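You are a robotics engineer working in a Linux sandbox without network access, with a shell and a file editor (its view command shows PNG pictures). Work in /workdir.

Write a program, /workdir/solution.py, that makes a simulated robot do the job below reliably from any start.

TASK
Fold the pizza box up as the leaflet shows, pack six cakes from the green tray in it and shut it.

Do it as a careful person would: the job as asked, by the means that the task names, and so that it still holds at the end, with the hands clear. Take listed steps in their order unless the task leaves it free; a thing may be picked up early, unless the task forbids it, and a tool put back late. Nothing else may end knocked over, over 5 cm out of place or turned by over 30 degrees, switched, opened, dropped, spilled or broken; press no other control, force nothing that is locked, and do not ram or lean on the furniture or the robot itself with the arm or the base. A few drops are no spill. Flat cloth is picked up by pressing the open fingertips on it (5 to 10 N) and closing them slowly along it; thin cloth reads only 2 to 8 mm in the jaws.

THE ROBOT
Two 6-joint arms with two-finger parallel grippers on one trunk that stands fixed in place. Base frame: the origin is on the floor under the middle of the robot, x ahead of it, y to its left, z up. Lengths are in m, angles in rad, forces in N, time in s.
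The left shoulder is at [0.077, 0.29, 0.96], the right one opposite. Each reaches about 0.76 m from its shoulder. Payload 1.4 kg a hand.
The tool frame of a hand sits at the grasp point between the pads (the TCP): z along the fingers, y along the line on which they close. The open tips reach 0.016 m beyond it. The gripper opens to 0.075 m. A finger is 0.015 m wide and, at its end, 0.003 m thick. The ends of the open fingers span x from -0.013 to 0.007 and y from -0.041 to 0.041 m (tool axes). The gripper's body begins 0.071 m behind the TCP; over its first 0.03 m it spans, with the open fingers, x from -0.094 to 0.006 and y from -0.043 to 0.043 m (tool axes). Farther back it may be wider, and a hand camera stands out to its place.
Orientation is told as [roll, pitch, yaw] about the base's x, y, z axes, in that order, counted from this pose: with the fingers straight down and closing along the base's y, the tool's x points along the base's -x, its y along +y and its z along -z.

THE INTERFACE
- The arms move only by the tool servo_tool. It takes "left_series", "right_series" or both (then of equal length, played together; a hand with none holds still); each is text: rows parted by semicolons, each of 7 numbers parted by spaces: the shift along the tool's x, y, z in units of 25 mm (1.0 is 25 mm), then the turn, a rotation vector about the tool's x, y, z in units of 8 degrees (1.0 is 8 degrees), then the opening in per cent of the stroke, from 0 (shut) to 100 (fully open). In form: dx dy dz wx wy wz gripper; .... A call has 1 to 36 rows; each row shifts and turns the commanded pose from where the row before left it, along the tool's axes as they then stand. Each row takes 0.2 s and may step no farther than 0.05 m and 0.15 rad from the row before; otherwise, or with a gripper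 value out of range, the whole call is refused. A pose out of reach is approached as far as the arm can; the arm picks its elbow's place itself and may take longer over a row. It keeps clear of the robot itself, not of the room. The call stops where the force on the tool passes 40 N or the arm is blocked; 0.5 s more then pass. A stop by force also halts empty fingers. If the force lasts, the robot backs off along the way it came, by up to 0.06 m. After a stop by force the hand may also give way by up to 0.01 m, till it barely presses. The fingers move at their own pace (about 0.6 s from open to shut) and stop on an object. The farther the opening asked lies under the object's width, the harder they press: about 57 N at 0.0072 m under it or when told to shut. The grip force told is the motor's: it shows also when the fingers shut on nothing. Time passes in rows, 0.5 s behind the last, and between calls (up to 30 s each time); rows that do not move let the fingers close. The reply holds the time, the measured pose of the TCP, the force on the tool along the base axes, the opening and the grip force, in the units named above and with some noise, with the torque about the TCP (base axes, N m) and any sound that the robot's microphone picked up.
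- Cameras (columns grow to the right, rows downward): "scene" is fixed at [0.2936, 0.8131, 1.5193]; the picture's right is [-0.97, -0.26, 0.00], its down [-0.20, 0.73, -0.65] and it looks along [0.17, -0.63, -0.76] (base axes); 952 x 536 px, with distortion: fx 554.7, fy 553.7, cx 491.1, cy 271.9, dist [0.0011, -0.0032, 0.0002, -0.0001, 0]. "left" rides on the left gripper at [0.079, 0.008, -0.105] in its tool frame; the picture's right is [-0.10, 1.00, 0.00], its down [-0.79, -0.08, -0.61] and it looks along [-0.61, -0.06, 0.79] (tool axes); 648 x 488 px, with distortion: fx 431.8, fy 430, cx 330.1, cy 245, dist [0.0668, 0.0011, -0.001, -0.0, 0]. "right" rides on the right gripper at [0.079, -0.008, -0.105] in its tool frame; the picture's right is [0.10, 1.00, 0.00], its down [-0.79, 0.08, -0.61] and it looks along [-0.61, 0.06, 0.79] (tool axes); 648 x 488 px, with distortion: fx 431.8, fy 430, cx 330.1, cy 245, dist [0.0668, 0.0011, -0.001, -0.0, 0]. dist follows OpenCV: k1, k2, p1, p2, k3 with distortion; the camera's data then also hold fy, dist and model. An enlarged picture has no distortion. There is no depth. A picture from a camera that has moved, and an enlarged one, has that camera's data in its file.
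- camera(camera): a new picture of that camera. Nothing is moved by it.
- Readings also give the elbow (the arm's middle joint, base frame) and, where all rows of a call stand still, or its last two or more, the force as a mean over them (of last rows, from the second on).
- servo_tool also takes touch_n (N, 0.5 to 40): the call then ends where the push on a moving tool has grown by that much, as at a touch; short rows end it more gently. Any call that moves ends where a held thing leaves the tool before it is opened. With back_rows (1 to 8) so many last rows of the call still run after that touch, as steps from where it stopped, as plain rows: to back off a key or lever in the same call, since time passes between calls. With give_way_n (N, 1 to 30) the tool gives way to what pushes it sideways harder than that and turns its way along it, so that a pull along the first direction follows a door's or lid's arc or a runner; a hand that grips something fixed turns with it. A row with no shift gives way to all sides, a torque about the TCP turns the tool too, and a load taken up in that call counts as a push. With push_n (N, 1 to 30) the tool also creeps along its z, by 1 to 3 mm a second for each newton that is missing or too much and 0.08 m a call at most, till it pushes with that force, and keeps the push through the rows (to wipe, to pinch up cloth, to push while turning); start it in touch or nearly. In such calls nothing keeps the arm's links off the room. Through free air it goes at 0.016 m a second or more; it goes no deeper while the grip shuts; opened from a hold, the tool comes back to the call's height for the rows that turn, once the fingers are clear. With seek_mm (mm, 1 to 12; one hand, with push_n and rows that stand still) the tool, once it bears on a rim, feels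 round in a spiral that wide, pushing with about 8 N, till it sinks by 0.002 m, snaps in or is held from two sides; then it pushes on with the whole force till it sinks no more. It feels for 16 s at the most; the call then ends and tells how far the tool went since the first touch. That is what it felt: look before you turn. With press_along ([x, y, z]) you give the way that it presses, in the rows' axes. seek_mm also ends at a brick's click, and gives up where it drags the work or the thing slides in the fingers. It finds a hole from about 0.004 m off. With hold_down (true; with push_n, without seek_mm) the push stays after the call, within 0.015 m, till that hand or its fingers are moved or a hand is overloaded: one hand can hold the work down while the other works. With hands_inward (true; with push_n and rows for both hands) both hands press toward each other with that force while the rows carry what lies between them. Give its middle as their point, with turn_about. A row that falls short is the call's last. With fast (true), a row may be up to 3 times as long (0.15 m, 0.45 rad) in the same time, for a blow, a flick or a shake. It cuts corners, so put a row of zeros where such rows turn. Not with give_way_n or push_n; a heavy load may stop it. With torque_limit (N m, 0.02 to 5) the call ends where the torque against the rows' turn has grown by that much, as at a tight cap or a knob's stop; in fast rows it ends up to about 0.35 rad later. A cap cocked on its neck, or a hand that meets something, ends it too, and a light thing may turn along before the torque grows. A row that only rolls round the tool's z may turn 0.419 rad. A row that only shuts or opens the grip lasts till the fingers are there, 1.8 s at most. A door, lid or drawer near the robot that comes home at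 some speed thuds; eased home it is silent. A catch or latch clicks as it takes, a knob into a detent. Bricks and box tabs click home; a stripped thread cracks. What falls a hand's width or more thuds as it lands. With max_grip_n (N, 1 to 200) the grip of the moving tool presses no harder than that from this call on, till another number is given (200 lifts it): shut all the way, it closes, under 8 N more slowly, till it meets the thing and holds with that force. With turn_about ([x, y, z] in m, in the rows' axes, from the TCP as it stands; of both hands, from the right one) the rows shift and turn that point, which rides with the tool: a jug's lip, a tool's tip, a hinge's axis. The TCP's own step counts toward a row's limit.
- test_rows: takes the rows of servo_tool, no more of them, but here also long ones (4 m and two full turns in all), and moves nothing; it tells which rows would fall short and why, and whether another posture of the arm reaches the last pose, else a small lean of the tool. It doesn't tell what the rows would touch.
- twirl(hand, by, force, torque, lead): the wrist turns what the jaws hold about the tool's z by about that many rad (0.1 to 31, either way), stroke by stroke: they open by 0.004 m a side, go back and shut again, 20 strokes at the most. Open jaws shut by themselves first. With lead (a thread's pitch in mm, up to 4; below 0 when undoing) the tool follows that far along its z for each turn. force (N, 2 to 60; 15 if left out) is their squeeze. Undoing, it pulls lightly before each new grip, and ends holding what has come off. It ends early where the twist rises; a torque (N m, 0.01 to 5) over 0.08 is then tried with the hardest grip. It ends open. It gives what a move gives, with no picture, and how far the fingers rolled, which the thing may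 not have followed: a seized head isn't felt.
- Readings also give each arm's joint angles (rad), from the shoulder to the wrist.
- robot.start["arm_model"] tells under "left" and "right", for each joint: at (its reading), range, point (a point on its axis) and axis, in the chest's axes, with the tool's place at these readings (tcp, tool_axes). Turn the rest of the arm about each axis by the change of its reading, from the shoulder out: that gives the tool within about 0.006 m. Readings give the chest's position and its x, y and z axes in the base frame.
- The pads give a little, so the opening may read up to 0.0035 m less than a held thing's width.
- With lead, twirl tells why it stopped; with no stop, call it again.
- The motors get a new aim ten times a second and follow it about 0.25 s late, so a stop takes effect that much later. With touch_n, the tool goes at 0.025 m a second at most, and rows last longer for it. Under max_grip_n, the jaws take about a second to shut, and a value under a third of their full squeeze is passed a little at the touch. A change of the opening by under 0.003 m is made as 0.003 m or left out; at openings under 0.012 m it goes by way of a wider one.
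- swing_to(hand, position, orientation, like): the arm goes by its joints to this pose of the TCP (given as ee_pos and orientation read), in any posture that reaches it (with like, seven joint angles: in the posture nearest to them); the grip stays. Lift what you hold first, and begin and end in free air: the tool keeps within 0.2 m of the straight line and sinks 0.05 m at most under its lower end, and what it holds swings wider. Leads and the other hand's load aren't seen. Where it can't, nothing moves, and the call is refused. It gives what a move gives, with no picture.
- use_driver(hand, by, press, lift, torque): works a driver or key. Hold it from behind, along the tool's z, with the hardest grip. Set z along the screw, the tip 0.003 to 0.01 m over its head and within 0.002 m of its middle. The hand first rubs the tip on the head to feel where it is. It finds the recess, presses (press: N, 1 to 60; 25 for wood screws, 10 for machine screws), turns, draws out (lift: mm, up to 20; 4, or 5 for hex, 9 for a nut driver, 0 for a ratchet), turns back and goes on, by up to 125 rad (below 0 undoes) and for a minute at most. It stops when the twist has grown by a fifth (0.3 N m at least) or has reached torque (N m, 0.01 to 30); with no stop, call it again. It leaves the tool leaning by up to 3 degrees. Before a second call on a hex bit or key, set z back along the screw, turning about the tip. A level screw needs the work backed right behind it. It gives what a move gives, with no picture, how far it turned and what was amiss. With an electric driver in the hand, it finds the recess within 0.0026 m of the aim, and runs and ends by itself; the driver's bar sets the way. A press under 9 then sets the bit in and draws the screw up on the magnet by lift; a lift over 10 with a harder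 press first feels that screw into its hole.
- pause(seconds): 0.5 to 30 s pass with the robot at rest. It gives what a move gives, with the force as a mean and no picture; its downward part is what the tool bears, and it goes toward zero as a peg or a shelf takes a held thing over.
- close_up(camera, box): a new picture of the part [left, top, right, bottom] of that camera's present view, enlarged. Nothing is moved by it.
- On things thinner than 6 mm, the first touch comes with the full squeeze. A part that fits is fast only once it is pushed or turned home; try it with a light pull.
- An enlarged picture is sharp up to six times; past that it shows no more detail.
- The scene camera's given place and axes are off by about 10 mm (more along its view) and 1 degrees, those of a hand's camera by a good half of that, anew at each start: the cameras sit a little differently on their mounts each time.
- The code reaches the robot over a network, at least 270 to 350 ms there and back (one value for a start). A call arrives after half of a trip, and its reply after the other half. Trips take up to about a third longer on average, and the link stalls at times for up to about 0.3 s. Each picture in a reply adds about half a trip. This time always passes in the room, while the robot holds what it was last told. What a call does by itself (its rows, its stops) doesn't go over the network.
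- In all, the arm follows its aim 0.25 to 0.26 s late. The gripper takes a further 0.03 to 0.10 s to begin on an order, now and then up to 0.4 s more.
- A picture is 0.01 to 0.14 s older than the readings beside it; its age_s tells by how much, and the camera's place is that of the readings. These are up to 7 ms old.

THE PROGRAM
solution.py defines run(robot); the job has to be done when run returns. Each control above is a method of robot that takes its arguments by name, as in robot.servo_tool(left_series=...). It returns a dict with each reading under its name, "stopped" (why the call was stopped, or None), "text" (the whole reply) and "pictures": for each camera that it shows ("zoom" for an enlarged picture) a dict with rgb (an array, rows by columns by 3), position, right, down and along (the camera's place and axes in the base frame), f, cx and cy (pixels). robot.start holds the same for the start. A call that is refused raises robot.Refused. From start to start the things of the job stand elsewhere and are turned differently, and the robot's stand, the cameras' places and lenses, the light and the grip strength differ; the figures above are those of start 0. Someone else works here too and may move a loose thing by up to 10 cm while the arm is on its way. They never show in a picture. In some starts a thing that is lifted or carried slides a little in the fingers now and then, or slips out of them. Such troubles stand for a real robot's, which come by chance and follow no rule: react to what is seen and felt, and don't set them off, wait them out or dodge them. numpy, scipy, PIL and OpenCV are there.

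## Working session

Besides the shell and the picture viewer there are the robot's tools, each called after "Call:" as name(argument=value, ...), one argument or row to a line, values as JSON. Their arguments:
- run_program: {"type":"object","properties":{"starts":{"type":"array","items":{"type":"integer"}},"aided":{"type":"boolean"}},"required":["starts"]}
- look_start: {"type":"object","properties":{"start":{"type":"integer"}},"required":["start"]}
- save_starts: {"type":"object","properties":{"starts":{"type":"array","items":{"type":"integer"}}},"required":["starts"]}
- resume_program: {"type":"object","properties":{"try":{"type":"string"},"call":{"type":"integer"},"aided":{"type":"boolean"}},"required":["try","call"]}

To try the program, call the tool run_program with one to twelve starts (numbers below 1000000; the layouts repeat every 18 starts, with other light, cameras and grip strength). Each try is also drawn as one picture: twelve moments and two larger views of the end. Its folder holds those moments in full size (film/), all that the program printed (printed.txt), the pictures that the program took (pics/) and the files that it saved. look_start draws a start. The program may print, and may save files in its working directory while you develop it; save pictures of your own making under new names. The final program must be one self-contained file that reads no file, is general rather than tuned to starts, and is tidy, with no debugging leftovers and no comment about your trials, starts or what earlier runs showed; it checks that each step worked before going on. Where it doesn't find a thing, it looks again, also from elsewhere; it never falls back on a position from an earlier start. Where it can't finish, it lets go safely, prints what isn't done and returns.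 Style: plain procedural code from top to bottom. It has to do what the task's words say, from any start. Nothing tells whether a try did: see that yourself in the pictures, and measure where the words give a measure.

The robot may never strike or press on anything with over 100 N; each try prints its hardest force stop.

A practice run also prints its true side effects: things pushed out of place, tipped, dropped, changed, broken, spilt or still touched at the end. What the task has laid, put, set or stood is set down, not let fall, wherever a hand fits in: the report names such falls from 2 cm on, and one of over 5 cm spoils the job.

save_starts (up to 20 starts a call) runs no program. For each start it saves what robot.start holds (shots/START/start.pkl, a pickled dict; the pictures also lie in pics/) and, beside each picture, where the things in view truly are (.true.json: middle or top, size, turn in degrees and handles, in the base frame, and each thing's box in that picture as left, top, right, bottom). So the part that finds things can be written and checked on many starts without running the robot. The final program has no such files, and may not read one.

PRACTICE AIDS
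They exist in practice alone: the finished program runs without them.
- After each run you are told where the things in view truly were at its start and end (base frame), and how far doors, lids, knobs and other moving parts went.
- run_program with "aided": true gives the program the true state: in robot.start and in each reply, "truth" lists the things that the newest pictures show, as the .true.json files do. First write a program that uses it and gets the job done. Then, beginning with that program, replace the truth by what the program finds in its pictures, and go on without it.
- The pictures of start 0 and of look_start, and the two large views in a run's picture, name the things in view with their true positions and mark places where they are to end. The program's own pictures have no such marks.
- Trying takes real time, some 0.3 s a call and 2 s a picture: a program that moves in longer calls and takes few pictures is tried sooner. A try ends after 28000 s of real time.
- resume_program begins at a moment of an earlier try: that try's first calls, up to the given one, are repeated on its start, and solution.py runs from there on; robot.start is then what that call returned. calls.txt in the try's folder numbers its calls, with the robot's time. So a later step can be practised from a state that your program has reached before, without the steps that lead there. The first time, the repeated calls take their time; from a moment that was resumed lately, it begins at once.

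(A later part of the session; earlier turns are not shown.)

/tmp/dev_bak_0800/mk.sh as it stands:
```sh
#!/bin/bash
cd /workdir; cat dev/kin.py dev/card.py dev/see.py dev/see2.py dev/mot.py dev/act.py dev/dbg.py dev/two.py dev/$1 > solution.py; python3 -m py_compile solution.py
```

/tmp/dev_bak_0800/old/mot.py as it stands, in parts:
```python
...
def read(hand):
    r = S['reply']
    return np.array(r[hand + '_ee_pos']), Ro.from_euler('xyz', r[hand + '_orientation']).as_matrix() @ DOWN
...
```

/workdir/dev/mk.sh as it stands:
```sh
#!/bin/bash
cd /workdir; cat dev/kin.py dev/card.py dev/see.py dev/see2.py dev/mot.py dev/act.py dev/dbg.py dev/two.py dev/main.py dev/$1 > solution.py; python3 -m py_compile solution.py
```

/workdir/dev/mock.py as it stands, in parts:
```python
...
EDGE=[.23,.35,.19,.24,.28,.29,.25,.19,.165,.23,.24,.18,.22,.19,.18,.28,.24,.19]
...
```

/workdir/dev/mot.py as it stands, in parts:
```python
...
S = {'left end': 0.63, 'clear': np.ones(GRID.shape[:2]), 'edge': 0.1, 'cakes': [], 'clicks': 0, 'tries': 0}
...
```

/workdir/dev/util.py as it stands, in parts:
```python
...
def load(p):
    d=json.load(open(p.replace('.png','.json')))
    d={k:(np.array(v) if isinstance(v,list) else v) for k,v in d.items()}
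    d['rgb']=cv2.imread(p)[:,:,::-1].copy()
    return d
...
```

```bash
cd /workdir; sed -n 360,710p dev/two.py
```

```text
    go(hand, poses[1], step=0.01, wait=1)
    go(hand, poses[2], wait=4)
    show('grip', [hand])  #D
    go(hand, *poses[3:], turn=0.14, wait=1)
    S['robot'].pause(seconds=12)
    peep('peak', hand)  #D
    believe(name, 0.59 * (peak - 5))
    poses = [grasping(hand, name, np.array([*point, HALF_CARD]) + R[:, 0] * 0.004, R, 0, {name: angle, 'lid': lid}) for angle in np.linspace(peak, angle_of(name) + 8, 10)]
    go(hand, *poses, turn=0.14)
    go(hand, pose(*poses[-1][:2], 0.04), wait=2)
    go(hand, hovering(hand, S['aim', hand], 0.05 if name.endswith('ear') else 0.09))
    lift(hand)


def fold_front_ear(where):
    u = 1 if where == 'far' else -1
    works = tab_works(where + ' front ear', (u * 0.127, -0.116), [rot(UP, u * tilt) @ [-u, 0, 0] for tilt in (0, 12, -12, 24)], 140, [0])
    _, how, stance = get_ready(works, [(-u * 0.07, -0.17), (-u * 0.03, -0.17)])
    press('right', stance)
    bend_tab(how)
    let_go()


def fold_held(name, point, directions, peak, lids, yaws):
    """The right hand turns the box to where the left one can best bend this panel, and holds it there."""
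    def options(cost):
        grips, found = wall_grips(), []
        works = [(merit + np.interp(margin('left', *poses), [-1, 0.04, 0.2], [-2, 0, 0.06]), poses, how) for _, merit, poses, how in tab_works(name, point, directions, peak, lids)]
        for merit, poses, how in sorted(works, key=lambda work: -work[0])[:6]:
            balls = [spheres('left', p) for p in poses]
            merit += 3 * min(*(off_room(b, 0.03) for b in balls), 0.025) + 3 * min(off_card(balls[1][8:]), 0.012) - cost
            found += [(merit + worth + here[grip][0] + np.interp(apart(np.vstack(balls), taken), [-0.1, 0.03, 0.05], [-2, 0, 0.05]), X['box'], grip, how)
                      for grip, (worth, taken) in grips.items() if grip in here]
        return found

    here = wall_grips()
    places = [best_place([x, 0.115, yaw])[:2] for yaw in np.radians(yaws) for x in (0.38, 0.41, 0.44)]
    _, place, grip, how = best(option for place, cost in places for option in supposing(place, options, 0.2 * cost + 0.02 * abs(place[2] - X['box'][2])))
    take_box(grip)
    move_box(grip, place)
    plan_info('left', [*how[3:], np.degrees(np.arcsin(how[2][int(name.endswith('ear')), 2]))], S['aim', 'right'], tab_path(*how, 9))  #D
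    inspect(hands=['left'])
    travel('left', tab_path(*how, 2)[0])
    look('left')
    bend_tab(how)
    leave_box(grip)


def fold_back_ear(where):
    u = 1 if where == 'far' else -1
    fold_held(where + ' back ear', (u * 0.127, 0.118), [rot(UP, -u * tilt) @ [-u, 0, 0] for tilt in (12, 0, -12)], 156, [0], (-15, 0, 15))


def fold_wing(where):
    u = 1 if where == 'far' else -1
    fold_held(where + ' wing', (u * 0.128, 0.25), [rot(UP, -u * tilt) @ [0, -1, 0] for tilt in (20, 14, 8, 2)], 157, angle_of('lid') + np.array([0, -15, 15]), (0, 15, 30, 45, 60))


def fold_lid_flap():
    fold_held('lid flap', (0.03, 0.305), [rot(UP, tilt) @ [0, -1, 0] for tilt in (0, 20, -20)], 118, np.array([65, 55, 45]) - angle_of('back wall'), (-15, 0, 15))


FLOOR = [(u, v) for u in (-0.06, -0.04, -0.02) for v in (-0.025, -0.01, 0.005)]


def tip_base(name):
    """Breaks the crease of the front or back wall: one hand holds that wall flat, the other lifts the base by a side."""
    v = 1 if name == 'back wall' else -1

    def path(hand, where, place, sign, tilt):
        u = 1 if where == 'far' else -1
        R = rot(UP, tilt) @ np.array([(0, -sign * u, 0), (0, 0, sign), (-u, 0, 0)]).T
        tip, R = grasping(hand, where + ' side', np.array([u * 0.132, place, HALF_CARD]), R, 0, {})[:2]
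        point, out, _ = section(name, 0, 1, 0)
        turns = [(rot(cross(UP, out), a), min(1, a / 14)) for a in np.linspace(0, 40, 13)]
        return [pose(tip, R, 0.035)] + [eased(hand, pose(point + T @ (tip - point), T @ R, 0, T @ UP * 2.8 * k), limit=10) for T, k in turns]

    works = []
    for hand, *how in itertools.product(HANDS, ('near', 'far'), (-0.025 * v, -0.055 * v), (-1, 1), (-30, -15, 0, 15, 30)):
        poses = path(hand, *how)
        works.append((hand, -0.0005 * abs(how[3]), [hovering(hand, poses[0], 0.06), *poses[::5], poses[-1]], how))
    hand, how, stance = get_ready(works, [(0, v * 0.099)])
    press(other(hand), stance)
    poses = path(hand, *how)
    go(hand, hovering(hand, poses[0], 0.04), poses[0], step=0.02, wait=1)
    go(hand, poses[1], wait=3)
    show('grip', [hand])  #D
    go(hand, *poses[1:], wait=2)
    show('tipped', [hand])  #D
    springs_back(name, 27)
    go(hand, *poses[-2:0:-1])
    go(hand, poses[0], wait=2)
    let_go()


def raise_front():
    raise_flap('front wall', 0.1065, 90, (-0.02, 0, 0.02), [(u, 0.025) for u in (-0.04, -0.015, 0.015, 0.04)])


def roll_pose(plane, wall, fold, moment, gap=0.03):
    """The inner finger holds the inner wall bent over by `fold` from the front wall, pressing as steeply as friction lets it."""
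    w, f, radius = np.radians(wall), np.radians(wall + fold), 0.044
    steep = f + np.radians(np.interp(fold, [0, 25, 80, 105], [0, 17, 17, 5]))
    return finger(plane, 0.051 * np.cos(w) + radius * np.cos(f) + 0.003 * np.sin(f), HALF_CARD + 0.051 * np.sin(w) + radius * np.sin(f) - HALF_CARD * np.cos(f),
                  moment / radius * np.sin(steep), -moment / radius * np.cos(steep), gap, np.interp(wall + fold, [110, 165], [10, -8]), -1)


def tuck_pose(plane, fold):
    """Bends the inner wall down by this angle with the inner finger while the outer one backs the front wall."""
    f = np.radians(fold)
    s = -0.004 - 0.037 * np.cos(f) - HALF_CARD * np.sin(f)
    return finger(plane, s, 0.0525 - 0.037 * np.sin(f) + HALF_CARD * np.cos(f), np.interp(fold, [0, 25, 50], [-1, -2, 0]), np.interp(fold, [0, 45, 80], [8.5, 6, 3]),
                  np.interp(fold, [25, 50], [0.016, 0.003]) - s, np.interp(fold, [0, 25], [-8, 0]), -1)


def roll_path(plane):
    """Breaks the wall top's crease against the ears, lets them spring back, and rolls the inner wall over them and down."""
    now, width = angle_of('front wall'), 0.1065
    path = [finger(plane, width * np.cos(np.radians(now)) + 0.022, width * np.sin(np.radians(now)) - 0.016, 0, 0, 0.03, 10, -1)]
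    for knots, n in [([(now + 5, 0, 0.02), (86, 5, 0.13)], 8), ([(88, 10, 0.18), (91, 27, 0.28), (90, 70, 0.29)], 12),
                     ([(88, 62, 0.2), (66, 36, 0.06)], 4), ([(70, 44, 0.1), (80, 72, 0.28), (80, 102, 0.36, 0.055)], 12)]:
        path += [roll_pose(plane, *knot) for knot in along_knots([(*knot, 0.03)[:4] for knot in knots], n)]
    return path + [tuck_pose(plane, fold) for fold in np.linspace(5, 80, 16)]


def roll_front():
    works = []
    for hand, *how in itertools.product(HANDS, (-0.03, 0, 0.03), (-1, 1), range(-48, 49, 6)):
        path = roll_path(section('front wall', *how))
        works.append((hand, -0.001 * abs(how[2]) - 0.1 * abs(how[0]), [raised(hand, path[0], 0.12)] + path[::9] + path[-1:], how))
    hand, how, stance = get_ready(works, [(u, v) for u in (-0.05, 0, 0.05) for v in (0.02, 0.04)], box_frame()[1][:, 1] * -2)
    plane = section('front wall', *how)
    press(other(hand), stance)
    if angle_of('front wall') < 82:
        path = roll_path(plane)
        go(hand, raised(hand, path[0], 0.12), path[0], wait=1)
        believe('wall top', 45)
        believe('inner wall', 30)
        for i in range(1, len(path), 4):
            go(hand, *path[i:i + 4])
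            info('roll %.0f' % (S['reply'][hand + '_grip_width'] * 1000), hand, plane, -1)  #D
    else:
        go(hand, *(finger(plane, -0.0035, z, 0, 0, 0.04, 0, 0) for z in (0.09, 0.02)), step=0.015)
    for name in ('front wall', 'wall top', 'inner wall', 'near front ear', 'far front ear'):
        believe(name, 90)
    seat_tabs(hand, plane)


def seat_tabs(hand, plane):
    """One hand pinches the double wall and lets it slip while the other presses on its top, till the tabs click into their slots."""
    holder, pinch = other(hand), finger(plane, -0.0035, 0.015, 0, 2, 0.004, 0, 0)
    go(hand, pinch, wait=5)
    info('shut %.1f' % (S['reply'][hand + '_grip_width'] * 1000), hand, plane, -1)  #D
    busy = claimed(hand, pinch)
    options = [(merit + 0.06 * abs(aim[1][:, 0] @ plane[1]) + 3 * min(apart(claimed(holder, p), busy) for p in (aim, raised(holder, aim, 0.08))).clip(None, 0.045), aim)
               for merit, aim in stances(holder, [(u, -0.077, 0.055) for u in (-0.07, -0.045, 0.045, 0.07)], np.zeros(3))]
    stance = best(options)[1]
    plan_info(hand, [], stance, [pinch])  #D
    lift(holder, 0.08)
    travel(holder, raised(holder, stance, 0.08))
    press(holder, stance)
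    for _ in range(4):
        go(hand, pinch, wait=3)
        go(hand, pose(*pinch[:2], 0.022, pinch[3][:3]), wait=4)
        show('slipped clicks %d' % S['clicks'])  #D
        if MOCK: S['clicks'] = 2  #D
        if S['clicks'] >= 2:
            break
    let_go()


def holding_lid(plane, wall, lid, gap=0.0, depth=0.065, pull=0.0, push=0.0):
    """Holds the lid by its faces from above, pulls along it and pushes across it; the plane is that of the lid's crease in the flat blank."""
    w, a, radius = np.radians(wall), np.radians(wall + lid), 0.1963 - depth
    return finger(plane, 0.051 * (np.cos(w) - 1) + radius * np.cos(a), HALF_CARD + 0.051 * np.sin(w) + radius * np.sin(a),
                  push * np.sin(a) - pull * np.cos(a), -push * np.cos(a) - pull * np.sin(a), gap, 90 - wall - lid, 0)


def lid_pull(plane):
    """The lid's crease is the weaker one, so the back wall is raised by a pull along the lid."""
    return [holding_lid(plane, wall, 100 - 0.85 * wall, 0, 0.065, np.interp(wall, [10, 30, 70], [2, 4, 4.5]), np.interp(wall, [10, 70], [0.5, 2])) for wall in range(10, 71, 4)]


def raise_lid():
    width, resistance = 0.1963, 1.0
    hand, plane, _ = catch_edge('lid', width, 1, 7, 62, [(u, v) for u in (-0.07, -0.055, -0.04) for v in (0.005, 0.02)], lid_pull, {'back wall': 65, 'lid': 45})
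    go(hand, eased(hand, finger(plane, 0.13, 0.19)), finger(plane, 0.21, 0.13), finger(plane, 0.21, 0.03))
    info('freed', hand, plane)  #D
    go(hand, *(sweep_pose(plane, width, a, resistance) for a in np.linspace(12, 112, 24)), step=0.015, wait=1)
    picture('right'); info('swept', hand, plane)  #D
    go(hand, holding_lid(plane, 8, 90, 0.03), step=0.012)
    path = lid_pull(plane)
    go(hand, holding_lid(plane, 8, 90), wait=4)
    picture('right'); info('grasped %.1f' % (S['reply'][hand + '_grip_width'] * 1000), hand, plane, 0)  #D
    go(hand, *path, wait=1)
    S['robot'].pause(seconds=10)
    peep('lid', 'right')  #D
    believe('back wall', 30)
    believe('lid', 53)
    go(hand, holding_lid(plane, 50, 42), holding_lid(plane, 27, 54), step=0.012)
    go(hand, holding_lid(plane, 27, 54, 0.05), wait=2)
    go(hand, eased(hand, holding_lid(plane, 27, 54, 0.05, -0.025)))
    lift(other(hand))


def wall_planes():
    """Planes across the back wall's crease in which the left hand can lie nearly level behind it, each with its merit."""
    for place, sign, sideways in itertools.product((-0.03, 0, 0.03), (-1, 1), range(-30, 31, 6)):
        _, out, R = section('back wall', place, sign, sideways)
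        plane = on_box(place, 0.0815), out, R
        poses = [straddle(plane, 22, 0, 0.09), straddle(plane, 45, 0), straddle(plane, 90, 8), straddle(plane, 90, 6, 0, 17)]
        yield min(margin('left', *poses), 0.2) - 0.002 * abs(sideways) - abs(place), plane


def straddle(plane, wall, force, behind=0.0, lean=None):
    """The open hand pushes the back wall with its lower finger, while its upper one is over the lid."""
    lean = lean or np.interp(wall, [22, 50], [67, 75])
    w, steep = np.radians([wall, min(wall + 15, 98)])
    s, z = 0.043 * np.cos(w) + 0.002 * np.sin(w) + behind, HALF_CARD + 0.043 * np.sin(w) - HALF_CARD * np.cos(w) + 0.3 * max(behind - 0.035, 0)
    tip, R, *rest = finger(plane, s, z, force * np.sin(steep), -force * np.cos(steep), OPEN, lean)
    lower, T = plane[0] + plane[1] * s + UP * z, rot(R[:, 2], np.interp(lean, [32, 60], [ROLL, 0]))
    return lower + T @ (tip - lower), T @ R, *rest


def holding_cake(hand, bottom, turn, lean, gap=0.0, rise=0.0, force=0.0):
    """The pose at a cake that stands on this point; the fingers lean away from the shoulder, turned about the upright by `turn`."""
    way = rot(UP, turn) @ outward(hand, bottom)
    R = rot(cross(way, UP), lean) @ facing(-way)
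    return pose(bottom + UP * (0.017 + rise) + R @ [0.003, 0, 0.008], R, gap, -UP * force)


def cake_grips(hand, bottom, others):
    """For each lean of the hand, the best turn at a cake's place, with its merit."""
    frames, found = panel_frames(), {}
    cakes = np.array([(*cake[:2], cake[2] + 0.01, 0.023) for cake in others] + [(0, 0, 9, 0)])
    for lean, turn in itertools.product(range(0, 37, 6), range(-90, 91, 15)):
        poses = [holding_cake(hand, bottom, turn, lean, 0.056, rise) for rise in (0, 0.08)]
        reach = margin(hand, *poses)
        if reach > 0.04:
            balls = spheres(hand, poses[0])
            room = min(off_card(balls[2:], frames), 0.008) + 0.5 * min(apart(balls, cakes), 0.006) + min(off_room(balls, 0.08), 0.02)
            found[lean] = max(found.get(lean, (-9,)), (0.2 * min(reach, 0.15) + 8 * room - 0.0004 * lean - 0.00005 * abs(turn), turn))
    return found


def nearest_cake(point, within):
    cakes = [cake for cake in S['cakes'] if np.linalg.norm((cake - point)[:2]) < within]
    return min(cakes, key=lambda cake: np.linalg.norm(cake - point), default=None)


def free_slots():
    slots = [on_box(u, v, 0.003) for v in (0.034, -0.025) for u in (0.056, 0, -0.056)]
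    return [slot for slot in slots if nearest_cake(slot, 0.013) is None]


def pack_cake():
    """Carries the cake that suits best to the next free place in the box. One that lies astray in the box comes first."""
    def others(cake):
        return [rest for rest in S['cakes'] if rest is not cake]

    slots, options = free_slots(), []
    placed_well = [nearest_cake(on_box(u, v), 0.013) for u in (0.056, 0, -0.056) for v in (0.034, -0.025)]
    loose = [cake for cake in S['cakes'] if all(cake is not good for good in placed_well)]
    for cake in [cake for cake in loose if np.linalg.norm(cake - on_box(0, 0)) < 0.11] or loose:
        slot = next((slot for slot in slots if all(np.linalg.norm(rest - slot) > 0.047 for rest in others(cake))), slots[0])
        for hand in HANDS:
            here, there = cake_grips(hand, cake, others(cake)), cake_grips(hand, slot, others(cake))
            options += [(here[lean][0] + there[lean][0] + 0.08 * (hand == 'right') + 0.05 * cake[1], hand, cake, slot, lean, here[lean][1], there[lean][1])
                        for lean in here if lean in there]
    merit, hand, cake, slot, lean, first, second = best(options)
    note('cake', round(merit, 3), hand, np.round(cake[:2] * 1000), lean, first, second)  #D
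    travel(hand, hovering(hand, holding_cake(hand, cake, first, lean, 0.066, 0.03), 0.07), wait=1)
    note_cakes(snap(hand))
    if (cake := nearest_cake(cake, 0.02)) is None:
        raise Trouble('the cake is not where it was')
    settle(hand, holding_cake(hand, cake, first, lean, 0.066, 0.035))
    go(hand, holding_cake(hand, cake, first, lean, 0.066), step=0.012, wait=1)
    go(hand, holding_cake(hand, cake, first, lean), max_grip_n=4)
    show('cake', [hand])  #D
    if MOCK: S['reply'][hand + '_grip_width'] = 0.04; S['mock cakes'] = others(cake) + [slot]  #D
    if not 0.03 < S['reply'][hand + '_grip_width'] < 0.052:
        raise Trouble('no cake is in the fingers')
    S['cakes'] = others(cake)
    make_room(hand, holding_cake(hand, slot, second, lean, 0, 0.075))
    go(hand, holding_cake(hand, cake, first, lean, 0, 0.075), holding_cake(hand, slot, second, lean, 0, 0.075), carrying=True)
    settle(hand, holding_cake(hand, slot, second, lean, 0, 0.034), step=0.015, carrying=True)
    go(hand, holding_cake(hand, slot, second, lean), holding_cake(hand, slot, second, lean, 0, 0, 1), step=0.008, wait=1, carrying=True)
    show('set', [hand])  #D
    go(hand, holding_cake(hand, slot, second, lean, 0.054), wait=2)
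    go(hand, holding_cake(hand, slot, second, lean, 0.054, 0.04), hovering(hand, holding_cake(hand, slot, second, lean, 0.054, 0.04), 0.07), step=0.02, wait=1, max_grip_n=200)
    note_cakes(snap(hand))


def shut_lid():
    """The left hand pushes the back wall upright and the lid half down, so that its wings slip in before the back ears.
    The right one backs the box meanwhile. Then its upper finger bends the flap till the lower one meets the front wall,
    and carries it down behind that wall; last it presses the lid home."""
    back = best(wall_planes())[1]
    fronts = [section('front wall', 0, sign, sideways) for sign in (-1, 1) for sideways in range(-30, 31, 6)]
    front = max(fronts, key=lambda plane: min(margin('right', finger(plane, -0.04, 0.125, 0, 0, 0, 38), *(finger(plane, s, z, 0, 0, 0.036, 61) for s, z in ((0, 0.02), (0.025, 0.1)))), 0.2) - 0.2 * abs(plane[2][2, 0]))

    def poking(s, z, push=0.0, down=0.0):
        return finger(front, s, z, push, down, 0, 38)

    def tucking(s, z, push=0.0, down=0.0):
        return finger(front, s, z, push, down, 0.036, 61)

    def squeeze(shape, *knots):
        """Each knot has the right fingertip's place, its push inward and down, and the left hand's lean."""
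        knots = along_knots(knots, 6 * len(knots) - 5) + [knots[-1]] * 2
        play({'right': [shape(*knot[:4]) for knot in knots], 'left': [straddle(back, 90, 0.5 + 0.9 * knot[2], 0, knot[4]) for knot in knots]})
        info('sq %s' % np.round(fingertip('left', back) * 1000), 'right', front)  #D

    travel('right', poking(0.03, 0.1))
    settle('right', poking(0.012, 0.03))
    now = max(22, angle_of('back wall'))
    travel('left', straddle(back, now, 0, 0.13))
    settle('left', straddle(back, now, 0, 0.1))
    go('right', poking(0.002, 0.03), step=0.006)
    for knots in ([(now, 0, 0.1, 70), (now, 0, 0.05, 72), (now, 1, 0, 74)], [(now, 1, 0, 74), (70, 4.5, 0, 75), (90, 8, 0, 70)], [(90, 8, 0, 70), (90, 8, 0, 46)]):
        knots = along_knots(knots, 12) + knots[-1:]
        play({'left': [straddle(back, *knot) for knot in knots], 'right': [poking(0.002, 0.03, max(knot[1] - 1, 0), 0.2 * knot[1]) for knot in knots]})
    S['robot'].pause(seconds=8)
    squeeze(poking, (0.002, 0.03, 7, 1.6, 46), (0.002, 0.03, 0, 0, 46))
    go('right', poking(0.045, 0.04), tucking(0.06, 0.1), step=0.015)
    go('left', straddle(back, 90, 0.5, 0, 42))
    settle('right', tucking(0.021, 0.097))
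    peep('over', 'right')  #D
    knots = [(0.021, 0.097, 0, 0, 42), (0.021, 0.052, 0.5, 1, 42), (0.011, 0.044, 3.5, 2, 38), (0.002, 0.039, 7, 2, 32), (0.002, 0.019, 7, 4, 25), (0.012, 0.025, 0, 0, 25), (0.035, 0.04, 0, 0, 25)]
    for a, b in zip(knots, knots[1:]):
        squeeze(tucking, a, b)
    go('right', poking(0.025, 0.08), poking(0.01, 0.11), poking(-0.04, 0.105), step=0.02)
    go('left', straddle(back, 90, 0, 0.01, 50), straddle(back, 90, 0, 0.09, 55))
    settle('right', poking(-0.04, 0.09))
    peep('above', 'right')  #D
    for _ in range(3):
        go('right', poking(-0.04, 0.055, 0, 1.5), step=0.006, wait=1)
        peep('home', 'right')  #D
        if (high := fingertip('right', front)[1] - 0.055) < 0.003:
            break
        S['trim', 'right'] = S['trim', 'right'] - UP * min(high, 0.008)
    S['robot'].pause(seconds=10)
    go('right', poking(-0.04, 0.06), poking(-0.02, 0.11), poking(0.08, 0.16), step=0.015)
    believe('back wall', 88)
    believe('lid', 90)
    believe('lid flap', 90)
```

```bash
cd /workdir; cat dev/main.py dev/dbg.py dev/full.py dev/mock.py
```

```text
def back_off():
    """After a mishap, the hands open a little, draw back and rise."""
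    for hand in HANDS:
        resync(hand, min(S['reply'][hand + '_grip_width'] + 0.014, OPEN))
    for move in (lambda hand: S['aim', hand], lambda hand: hovering(hand, S['aim', hand], 0.05), lifted):
        try:
            play({hand: through(hand, [move(hand)], 0.02) + [move(hand)] * 3 for hand in HANDS}, max_grip_n=200)
        except Trouble:
            pass


def achieve(what, done, step, verify, tries=4):
    """Does a step and looks at the result, till it is done."""
    for tried in range(tries):
        if done():
            return
        S['tries'] = tried
        stage(what, tried)  #D
        try:
            step()
        except Trouble as trouble:
            note('TROUBLE', trouble)  #D
            back_off()
        verify()
    if not done():
        raise Trouble(what)


def fold(name, least, step, *along):
    achieve('folding the ' + name, lambda: angle_of(name) >= least, step, lambda: inspect(name, *along))


def bring(move, *wishes):
    """Moves the box till it stands about as well as it can."""
    for _ in range(3):
        place, cost, present = best_place(*wishes)
        if present < cost + 0.025:
            return
        stage('bring %s %.3f -> %.3f' % (np.round(place * [1000, 1000, 57.3]), present, cost), 0)  #D
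        try:
            move(place)
        except Trouble as trouble:
            note('TROUBLE', trouble)  #D
            back_off()
        inspect()


def count_cakes():
    if len(S['cakes']) != 6:
        inspect()
        S['cakes'] = []
        note_cakes(overview('right', on_box(0, 0), 0, 0.36))
        find_cakes()


def close_up_box():
    for where in ('near', 'far'):
        fold(where + ' wing', 84, lambda: fold_wing(where), 'lid')
    fold('lid flap', 42, fold_lid_flap, 'back wall', 'lid')
    bring(carry, [0.42, 0.115, 0])


def job():
    yield 'find the box and the cakes'
    get_bearings()
    find_cakes()
    S['tray'] = np.array(S['cakes'])
    yield 'fold up the sides'
    bring(drag, [0.395, 0.22, 0.26], (-0.15, -0.03), 2.6)
    for where in ('near', 'far'):
        fold(where + ' side', 6, lambda: break_side(where))
    for where in ('near', 'far'):
        fold(where + ' side', 76, lambda: fold_side(where))
    yield 'fold in the front ears'
    bring(drag, [0.395, 0.22, 0.26], (-0.02, 0.06), 2.6)
    for where in ('near', 'far'):
        fold(where + ' front ear', 68, lambda: fold_front_ear(where), where + ' side')
    yield 'raise the front wall and roll it over'
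    fold('front wall', 5, lambda: tip_base('front wall'))
    fold('front wall', 30, raise_front)
    achieve('rolling over the front wall', lambda: angle_of('front wall') > 82 and S['clicks'] >= 2, roll_front, lambda: inspect('front wall'))
    yield 'fold in the back ears'
    for where in ('near', 'far'):
        fold(where + ' back ear', 72, lambda: fold_back_ear(where))
    yield 'raise the back wall and the lid'
    bring(carry, [0.42, 0.115, 0])
    achieve('raising the lid', lambda: angle_of('back wall') > 15 and angle_of('lid') > 30, raise_lid, lambda: inspect('back wall', 'lid'))
    yield 'fold in the wings and the lid flap'
    close_up_box()
    yield 'pack the cakes'
    achieve('packing the cakes', lambda: not free_slots(), pack_cake, count_cakes, 12)
    yield 'shut the lid'
    inspect('back wall', 'lid')
    achieve('shutting the lid', lambda: angle_of('back wall') > 78 and angle_of('lid') > 82, shut_lid, lambda: inspect('back wall', 'lid'))


import pickle, copy, time, traceback
LOG, PICS, FLAGS, MOCK, AID = [], [], [], False, True
T0 = time.time()
np.set_printoptions(suppress=True, linewidth=250)
def note(*a):
    s = ' '.join(str(x) for x in a)
    if MOCK: return print(s)
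    open('dbg.txt', 'a').write(s + '\n')
    if s.startswith(('TROUBLE', 'OVERRIDE', 'AGAIN')): FLAGS.append(s[:60])
def dump():
    if not MOCK: pickle.dump(dict(LOG=LOG, PICS=PICS, clear=S['clear'].astype(np.float16)), open('log.pkl', 'wb'))
def state():
    return copy.deepcopy(({k: v for k, v in S.items() if k not in ('robot', 'reply', 'clear')}, X))
def stage(what, tried):
    note('=== %s try %d t=%.0f call %d real %.0f cpu %.0f' % (what, tried, S['reply']['time'], S.get('calls', 0), time.time() - T0, time.process_time()))
    if tried and 'cakes' not in what: note('AGAIN', what)
    LOG.append(({k: v for k, v in S['reply'].items() if k != 'pictures'} | {'stage': what, 'call': S.get('calls', 0)}, *state())); dump()
    if S['reply']['time'] > S.get('limit', 2600): raise SystemError('too long')
def log():
    r = S['reply']
    extra = [l for l in r['text'].split('\n') if not l.startswith(('time', 'left_', 'right_', 'chest', 'left joints', 'right joints', 'stops so far', 'hardest press')) or 'stopped' in l]
    if ''.join(extra): note('  >>', ' '.join(extra)[:260])
    LOG.append(({k: v for k, v in r.items() if k not in ('pictures', 'truth')}, None, None))
def logpic(name, r):
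    if 'truth' in r: S['reply'] = dict(S['reply'], truth=r['truth']); S.setdefault('T', {}).update(truth())
    PICS.append((name, {k: v for k, v in r.items() if k != 'pictures'} | {'call': S.get('calls', 0)}, *state()))
class Counted:
    def __init__(s, robot): s.robot, s.start = robot, robot.start
    def __getattr__(s, name):
        def call(**k):
            S['calls'] = S.get('calls', 0) + 1
            return getattr(s.robot, name)(**k)
        return call
def truth():
    return {t['name'].replace('pizza box ', '').replace('left', 'near').replace('right', 'far').replace('lid wing', 'wing'): t for t in S['reply'].get('truth', []) if t['name'] != 'cake'}
def true_box():
    b = S['T']['pizza box']; return np.array([*b['centre'][:2], (np.radians(b['yaw']) + 1.57) % np.pi - 1.57])
def ab(n): return ''.join(w[0] for w in n.split()).upper()
def show(tag='', hands=()):
    if MOCK: return
    T = truth(); r = S['reply']; s = '%s t=%.0f' % (tag, r['time'])
    if 'pizza box' in T:
        b = T['pizza box']; b = '%.0f,%.0f,%.0f/%s' % (*np.multiply(b['centre'][:2], 1000), b['yaw'], b['tilt'])
        if b != S.get('shownbox'): s += ' box ' + b
        S['shownbox'] = b
    s += ' ' + ' '.join('%s=%.0f' % (ab(n), t['now']) for n, t in T.items() if 'now' in t and abs(t['now'] - S.get('shown' + n, 0)) > 1.4 and not S.update({'shown' + n: t['now']}))
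    for h in hands:
        p, R = measured(h); o, B = box_frame(); a = S['aim', h]
        s += ' | %s d%s r%s F%s g%.0f' % (np.round(B.T @ (p - o) * 1000).astype(int), np.round(B.T @ (p - a[0]) * 1000).astype(int), np.round(B.T @ Rotation.from_matrix(R @ a[1].T).as_rotvec(degrees=True)).astype(int), np.round(B.T @ r[h + '_wrist_force']).astype(int), r[h + '_grip_width'] * 1000)
    note(s)
def peep(tag, hand):
    if not MOCK: picture(hand); show(tag, HANDS)
def info(tag, hand, plane, which=1):
    if MOCK: return
    F = S['reply'][hand + '_wrist_force']
    show('%s %s F%s' % (tag, np.round(fingertip(hand, plane, which) * 1000).astype(int), np.round(np.array([plane[1], UP]) @ F).astype(int)))
def bearings_info():
    if 'T' in S: S['gauge'] = (X['box'] - true_box()) * [1, 1, 0]
    note('bearings box', np.round(X['box'] * [1000, 1000, 57.3]), 'edge %.3f' % S['edge'], 'gauge', np.round(S.get('gauge', np.zeros(3)) * 1000))
def box_error(): return np.round((X['box'] - S['gauge'] - true_box()) * [1000, 1000, 57.3], 1)
def compare(hinges, found):
    if 'gauge' not in S:
        note('  seen', np.round(X['box'] * [1000, 1000, 57.3]), ' '.join('%s %.0f' % (ab(n), angle_of(n)) for n in hinges)); return found
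    e = box_error(); T = S['T']
    note('  seen', np.round(X['box'] * [1000, 1000, 57.3]), 'err', e, ' '.join('%s %.0f/%.0f' % (ab(n), angle_of(n), T[n]['now']) for n in NAMES[1:] if n in T and (n in hinges or abs(angle_of(n) - T[n]['now']) > 5)))
    if AID:
        if not found or (abs(e) > [12, 12, 4]).any(): note('OVERRIDE box', found); X['box'] = true_box() + S['gauge']
        for n in hinges:
            if n in T and abs(angle_of(n) - T[n]['now']) > 8: note('OVERRIDE', n); believe(n, T[n]['now'])
    return found or AID
def look_info(views):
    e = box_error() if 'gauge' in S else np.zeros(3)
    note('  look %.2f' % support(*views), [len(visible_rim(v)[0]) for v in views], 'err', e, *(np.round((measured(v['name'])[0] - supposing_arm(v['name'])) * 1000, 1) for v in views))
    if AID and 'gauge' in S and support(*views) < 0.42 and (abs(e) < [10, 10, 3]).all(): note('OVERRIDE look'); return True
def supposing_arm(h):
    now = X[h]; X[h] = S['calibrated', h]; p = measured(h)[0]; X[h] = now; return p
def cakes_info(view, found):
    T = [np.array(t['centre']) + S['gauge'] for t in S['reply'].get('truth', []) if t['name'] == 'cake' and 'gauge' in S]
    note('  cakes', len(found), 'of', len(T), [tuple(int(x) for x in np.round((c - min(T, key=lambda t: np.linalg.norm(t - c)))[:2] * 1000)) for c in found if T],
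         'in', [tuple(int(x) for x in np.round(box_frame()[1].T @ (c - on_box(0, 0)) * 1000))[:2] for c in found if np.linalg.norm(c - on_box(0, 0)) < 0.12])
def resume(robot, run, call):
    D = pickle.load(open('/workdir/runs/%s/log.pkl' % run, 'rb'))
    r, St, Xs = [l for l in D['LOG'] if l[0].get('call') == call][0]
    S.update(St); X.update(Xs); S['clear'] = D['clear'].astype(np.float32); S['robot'], S['reply'] = Counted(robot), robot.start
    note('resumed', r['stage'], r['time'], robot.start['time'])
WORST = {}
def check(paths):
    if not MOCK: return
    n = max(len(p) for p in paths.values()); P = {h: paths.get(h, [S['aim', h]] * n)[:36] for h in HANDS}
    where = '<'.join([f.name for f in traceback.extract_stack()[::-1] if f.name not in ('check', 'play', 'go', '<lambda>', '<module>', 'achieve', 'run', 'job', 'fold', '<listcomp>')][:2])
    def flag(kind, value, limit):
        if value < limit: note('  !%s %.0f' % (kind, value * 1000), where)
    flag('CLOSE', min(apart(claimed('left', a), claimed('right', b)) for a, b in zip(P['left'], P['right'])), 0.028)
    flag('NEAR', min(apart(spheres('left', a), spheres('right', b)) for a, b in zip(P['left'], P['right'])), 0.02)
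    for h in paths:
        B = [spheres(h, a) for a in P[h]]
        flag('REACH ' + h, min(readings(h, a)[1] for a in P[h]), 0.01)
        flag('LOW ' + h, min((C[14:, 2] - C[14:, 3]).min() for C in B) - TABLE, 0.02)
        flag('ROOM ' + h, min(off_room(C) for C in B), 0.008)
        if 'travel' in where or 'park' in where: flag('CARD ' + h, min(off_card(C) for C in B), 0.005)
        if len(S['cakes']) and 'cake' not in where: flag('CAKE ' + h, min(apart(C, np.array([(*c[:2], c[2] + 0.012, 0.026) for c in S['cakes']])) for C in B), 0.005)
def plan_info(hand, how, aim, poses):
    h = other(hand); busy = np.vstack([claimed(hand, p) for p in poses])
    hw = [x if isinstance(x, str) else round(float(x), 3) for x in how if not isinstance(x, (dict, tuple, np.ndarray))]
    note('plan', hand, hw, 'm%.2f' % margin(hand, *poses), '| hold', np.round(box_frame()[1].T @ (aim[0] - on_box(0, 0)) * 1000).astype(int)[:2], 'lean%.0f' % np.degrees(np.arccos(-aim[1][2, 2])), 'm%.2f' % margin(h, aim), 'apart%.0f' % (apart(claimed(h, aim), busy) * 1000), 'card%.0f' % (off_card(spheres(h, aim)[2:]) * 1000), 'F%.0f' % aim[3][2])
def mock_bearings():
    S['edge'] = S['mock edge']
def mock_cakes(view):
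    S['cakes'] = list(S['mock cakes'])


def run(robot):
    begin(Counted(robot))
    try:
        for task in job():
            pass
        task = 'DONE'
    except (Trouble, SystemError) as trouble:
        note('TROUBLE final', trouble)
        back_off()
    finally:
        dump()
    park('right'); park('left')
    print(task, FLAGS[:8], len(FLAGS))
"""dry run with perfect arms and no vision: python3 dev/mock.py 'starts' -> /tmp/mock/START.txt, prints the flags"""
import sys,pickle,os,io,contextlib,numpy as np,cv2,re
from scipy.spatial.transform import Rotation as Ro
from multiprocessing import Pool
EDGE=[.23,.35,.19,.24,.28,.29,.25,.19,.165,.23,.24,.18,.22,.19,.18,.28,.24,.19]
SRC=open('/workdir/solution.py').read()
class Robot:
    class Refused(Exception): pass
    def __init__(s,k,G):
        s.G=G; s.start=pickle.load(open(f'/workdir/shots/{k}/start.pkl','rb')); s.start.pop('truth',None); s.r={k:v for k,v in s.start.items() if k!='pictures'}; s.r.update(text='',stopped=None); s.t=0; s.n=0; s.pics=0
    def servo_tool(s,**k):
        s.n+=1; G=s.G
        for h in G['HANDS']:
            if h+'_series' in k:
                tip,R=G['read_pose'](s.r,h); p=tip-R@G['TIP']; rows=k[h+'_series'].split(';'); assert len(rows)<=36
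                for row in rows:
                    x=np.array(row.split(),float); assert np.isfinite(x).all(); p=p+R@x[:3]*.025; R=R@G['turned'](np.radians(x[3:6]*8))
                s.r=dict(s.r,**{h+'_ee_pos':list(p),h+'_orientation':list(Ro.from_matrix(R@G['DOWN'].T).as_euler('xyz')),h+'_grip_width':x[6]*.00075})
        s.t+=len(rows)*.2+.9; s.r['time']=s.t; return dict(s.r,pictures={})
    def camera(s,camera): s.pics+=1; s.t+=.6; return dict(text='',stopped=None,pictures={camera:s.start['pictures'][camera]})
    def pause(s,seconds): s.t+=seconds; return dict(s.r,pictures={})
def world(k):
    import json,glob
    G={'__name__':'sol'}; exec(compile(SRC,'solution.py','exec'),G); G['MOCK']=True; S=G['S']
    real=G['measured']; G['measured']=lambda h: S['aim',h][:2] if ('aim',h) in S else real(h)
    S['mock edge']=EDGE[k]; C=[]
    for f in glob.glob(f'/workdir/shots/{k}/pics/*.true.json'):
        for t in (lambda j:j if isinstance(j,list) else j['things'])(json.load(open(f))):
            if t['name']=='green tray': tray=t
    a=np.radians(tray['yaw']); S['mock cakes']=[np.array([*tray['centre'][:2],.744])+G['turned']([0,0,a])@[u,v,0] for u in (-.0395,.0395) for v in (-.079,0,.079)]
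    G['snap']=lambda n:G['picture'](n); G['cakes_in']=lambda v:[]
    return G,Robot(k,G)
def one(k):
    G,r=world(k); out=io.StringIO()
    with contextlib.redirect_stdout(out):
        try: G['run'](r)
        except Exception: import traceback; print('  !CRASH',traceback.format_exc()[-600:].replace('\n',' / '))
    os.makedirs('/tmp/mock',exist_ok=True); t=out.getvalue(); open(f'/tmp/mock/{k}.txt','w').write(t)
    res=[]; st=''; W={}
    for l in t.split('\n'):
        if l.startswith('==='): st=re.sub(r' try.*|folding the |=== ','',l)[:22]
        m=re.match(r'  !(\D+) (-?\d+) (.*)',l)
        if m and 'CRASH' not in l: key=st,m[1],m[3].split('<')[0]; W[key]=min(W.get(key,999),int(m[2]))
        elif l.startswith(('TROUBLE','  !','TIGHT')): W[st,l[:700],'']=''
    return '%d t=%.0f calls %d pics %d: '%(k,r.t,r.n,r.pics)+'; '.join('%s: %s %s %s'%(a,b,v,c) for (a,b,c),v in W.items())
if __name__=='__main__':
    with Pool(2) as P:
        for s in P.imap(one,eval('['+sys.argv[1]+']')): print(s,flush=True)
```

```bash
cd /workdir; python3 - <<'E'
import re
s=open('dev/mock.py').read()
s=s.replace("""G['measured']=lambda h: S['aim',h][:2] if ('aim',h) in S else real(h)""","""G['measured']=lambda h: (S['aim',h][0]+G['FLEX']*S['aim',h][3][:3],S['aim',h][1]) if ('aim',h) in S else real(h)""")
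s=s.replace("""    S['mock edge']=EDGE[k]; C=[]
""","""    S['mock edge']=EDGE[k]; C=[]; tray=dict(centre=TRAY[k][:2],yaw=TRAY[k][2]) if k in TRAY else None
""")
s=s.replace("SRC=open","TRAY={0:(.457,-.142,24),1:(.545,-.171,-91),2:(.351,-.259,-146),4:(.494,-.113,-58),7:(.43,-.146,-135),8:(.351,-.077,121),9:(.459,-.293,-116),11:(.378,-.109,-70),14:(.427,-.163,89),15:(.525,-.057,-9),16:(.462,-.143,-174),17:(.386,-.189,103)}\nSRC=open")
open('dev/mock.py','w').write(s)
E
python3 - <<'E'
import json,glob
for k in range(18):
    out=[]
    for f in glob.glob(f'/workdir/shots/{k}/pics/*.true.json'):
        j=json.load(open(f)); j=j if isinstance(j,list) else j['things']
        out+= [(t['name'],t['centre'][:2],t.get('yaw')) for t in j if t['name']=='green tray']
    print(k,out[:1])
E
sh dev/mk.sh full.py; time OMP_NUM_THREADS=1 python3 dev/mock.py '3,15'; head -60 /tmp/mock/3.txt
```

```text
0 []
1 [('green tray', [0.545, -0.171], -91.0)]
2 [('green tray', [0.351, -0.259], -146.0)]
3 [('green tray', [0.414, -0.172], -1.0)]
4 [('green tray', [0.494, -0.113], -58.0)]
5 [('green tray', [0.484, -0.235], 1.0)]
6 [('green tray', [0.42, -0.198], 97.0)]
7 [('green tray', [0.43, -0.146], -135.0)]
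8 [('green tray', [0.351, -0.077], 121.0)]
9 [('green tray', [0.459, -0.293], -116.0)]
10 [('green tray', [0.418, -0.221], -101.0)]
11 [('green tray', [0.378, -0.109], -70.0)]
12 []
13 [('green tray', [0.35, -0.252], 158.0)]
14 [('green tray', [0.427, -0.163], 89.0)]
15 []
16 []
17 [('green tray', [0.386, -0.189], 103.0)]
3 t=1317 calls 419 pics 73: rolling over the front: CARD right -6 travel; near back ear: CARD right -7 travel; far back ear: CARD right -6 travel; far back ear: ROOM right -9 leave_box; far back ear: ROOM right 4 travel; near wing: CARD right -6 travel; far wing: CARD right -6 travel; lid flap: CLOSE 16 travel; lid flap: NEAR 0 travel; lid flap: CARD right -5 travel; lid flap: ROOM right 1 leave_box; lid flap: ROOM right 2 travel; shutting the lid: REACH left -48 travel
15 t=1402 calls 443 pics 77: far side: REACH right -164 catch_edge; far side: REACH right -115 break_side; near side: LOW right 15 feel_table; near side: REACH right -233 raise_flap; near side: LOW right 16 raise_flap; rolling over the front: LOW right 19 roll_front; rolling over the front: LOW right 18 seat_tabs; rolling over the front: LOW right 18 lift; rolling over the front: LOW right 18 travel; rolling over the front: CARD right -6 travel; rolling over the front: LOW right 18 press; rolling over the front: LOW right 18 let_go; near back ear: CLOSE 5 travel; near back ear: NEAR 8 travel; near back ear: CARD right -5 travel; near back ear: CLOSE 4 settle; near back ear: CLOSE -7 bend_tab; near back ear: NEAR -1 bend_tab; near back ear: CLOSE 23 lift; near back ear: NEAR 12 lift; near back ear: CLOSE 12 leave_box; near back ear: NEAR 14 leave_box; far back ear: CARD right -6 travel; far back ear: ROOM right -9 leave_box; far back ear: ROOM right 4 travel; near wing: CARD right -6 travel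; far wing: CARD right -6 travel; lid flap: CARD right -6 travel; shutting the lid: REACH left -113 travel; shutting the lid: REACH left -7 settle
=== bring [411. 220.  16.] 0.117 -> 0.020 try 0 t=70 call 34 real 5 cpu 5
plan left [0.0] m0.34 | hold [ 20 -20] lean31 m0.30 apart95 card14 F-10
=== folding the near side try 0 t=113 call 50 real 7 cpu 7
plan left [0.015, 1.0, 0.0, -1.0] m0.22 | hold [-119  -10] lean21 m0.35 apart68 card22 F-16
broken r254
=== folding the far side try 0 t=159 call 66 real 9 cpu 10
plan right [-0.045, -1.0, -30.0, -1.0] m0.28 | hold [119 -10] lean0 m0.41 apart47 card21 F-18
broken r254
=== folding the near side try 0 t=209 call 83 real 11 cpu 12
plan right [-0.045, -1.0, -24.0] m0.22 | hold [ 55 -10] lean30 m0.53 apart57 card15 F-18
=== folding the far side try 0 t=262 call 103 real 14 cpu 14
plan left [-0.015, 1.0, -18.0] m0.25 | hold [-55 -60] lean31 m0.72 apart44 card15 F-12
=== folding the near front ear try 0 t=314 call 122 real 17 cpu 17
plan left ['near front ear', 0.0, 140.0, 0.0] m0.36 | hold [  30 -170] lean40 m0.21 apart82 card13 F-14
=== folding the far front ear try 0 t=375 call 143 real 18 cpu 18
plan left ['far front ear', 12.0, 140.0, 0.0] m0.06 | hold [ -70 -170] lean15 m0.41 apart76 card17 F-16
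=== folding the front wall try 0 t=446 call 165 real 19 cpu 19
plan left ['near', 0.055, 1.0, -30.0] m0.27 | hold [  0 -99] lean40 m0.90 apart60 card13 F-10
=== folding the front wall try 0 t=487 call 181 real 21 cpu 21
plan right [-0.02, 1.0, 30.0] m0.21 | hold [-40  25] lean21 m0.78 apart69 card15 F-18
=== rolling over the front wall try 0 t=527 call 196 real 23 cpu 23
plan right [-0.03, 1.0, 36.0] m0.31 | hold [ 0 40] lean15 m0.87 apart61 card17 F-18
plan right [] m0.55 | hold [ 70 -77] lean30 m0.30 apart53 card18 F-18
  !CARD right -6 travel<seat_tabs
=== folding the near back ear try 0 t=599 call 229 real 28 cpu 28
plan left [12.0, 156.0, 0.0, 12.0] m0.36 | hold [ 60 -78] lean40 m0.66 apart39 card-7 F-8
  !CARD right -7 travel<overview
  !CARD right -7 travel<fold_held
=== folding the far back ear try 0 t=675 call 256 real 30 cpu 30
plan left [0.0, 156.0, 0.0, 0.0] m0.25 | hold [-60 -78] lean30 m1.12 apart66 card-4 F-8
  !CARD right -6 travel<overview
  !CARD right -6 travel<fold_held
  !ROOM right -9 leave_box<fold_held
  !ROOM right 4 travel<overview
=== bring [420. 114.   0.] 0.080 -> 0.001 try 0 t=747 call 282 real 32 cpu 32
=== raising the lid try 0 t=780 call 296 real 33 cpu 33
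plan left [-0.045, -1.0, -12.0, 1.0] m0.35 | hold [-40  20] lean31 m0.63 apart61 card11 F-13
=== folding the near wing try 0 t=852 call 321 real 35 cpu 35
plan left [12.0, 157.0, 38.0, 20.0] m0.24 | hold [-60 -78] lean0 m0.35 apart102 card-5 F-8
  !CARD right -6 travel<overview
  !CARD right -6 travel<fold_held
=== folding the far wing try 0 t=923 call 347 real 39 cpu 40
plan left [-12.0, 157.0, 53.0, -20.0] m0.21 | hold [-60 -78] lean10 m0.27 apart52 card-4 F-8
  !CARD right -6 travel<overview
  !CARD right -6 travel<fold_held
=== folding the lid flap try 0 t=999 call 373 real 44 cpu 44
plan left [0.0, 118.0, 15.0, 20.0] m0.24 | hold [-60 -78] lean40 m0.98 apart91 card-5 F-8
  !CLOSE 16 travel<overview
  !NEAR -0 travel<overview
  !CARD right -5 travel<overview
  !NEAR 14 travel<fold_held
  !CARD right -5 travel<fold_held
  !ROOM right 1 leave_box<fold_held
  !ROOM right 2 travel<overview
=== packing the cakes try 0 t=1069 call 398 real 49 cpu 49
cake 0.585 right [376. -92.] 36 0 -15
=== packing the cakes try 1 t=1090 call 409 real 50 cpu 50
cake 0.593 right [455. -94.] 30 0 -30
=== packing the cakes try 2 t=1114 call 421 real 51 cpu 51
cake 0.6 right [ 453. -173.] 24 0 -15
real	0m54.639s
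user	1m47.096s
sys	0m0.827s
```

```bash
cd /workdir; (OMP_NUM_THREADS=1 python3 dev/mock.py '0,1,2,4,5,6,7,8,9,10,11,12,13,14,16,17' > /tmp/mock_all.txt 2>&1 &) ; sleep 2
```

```text
(no output)
```

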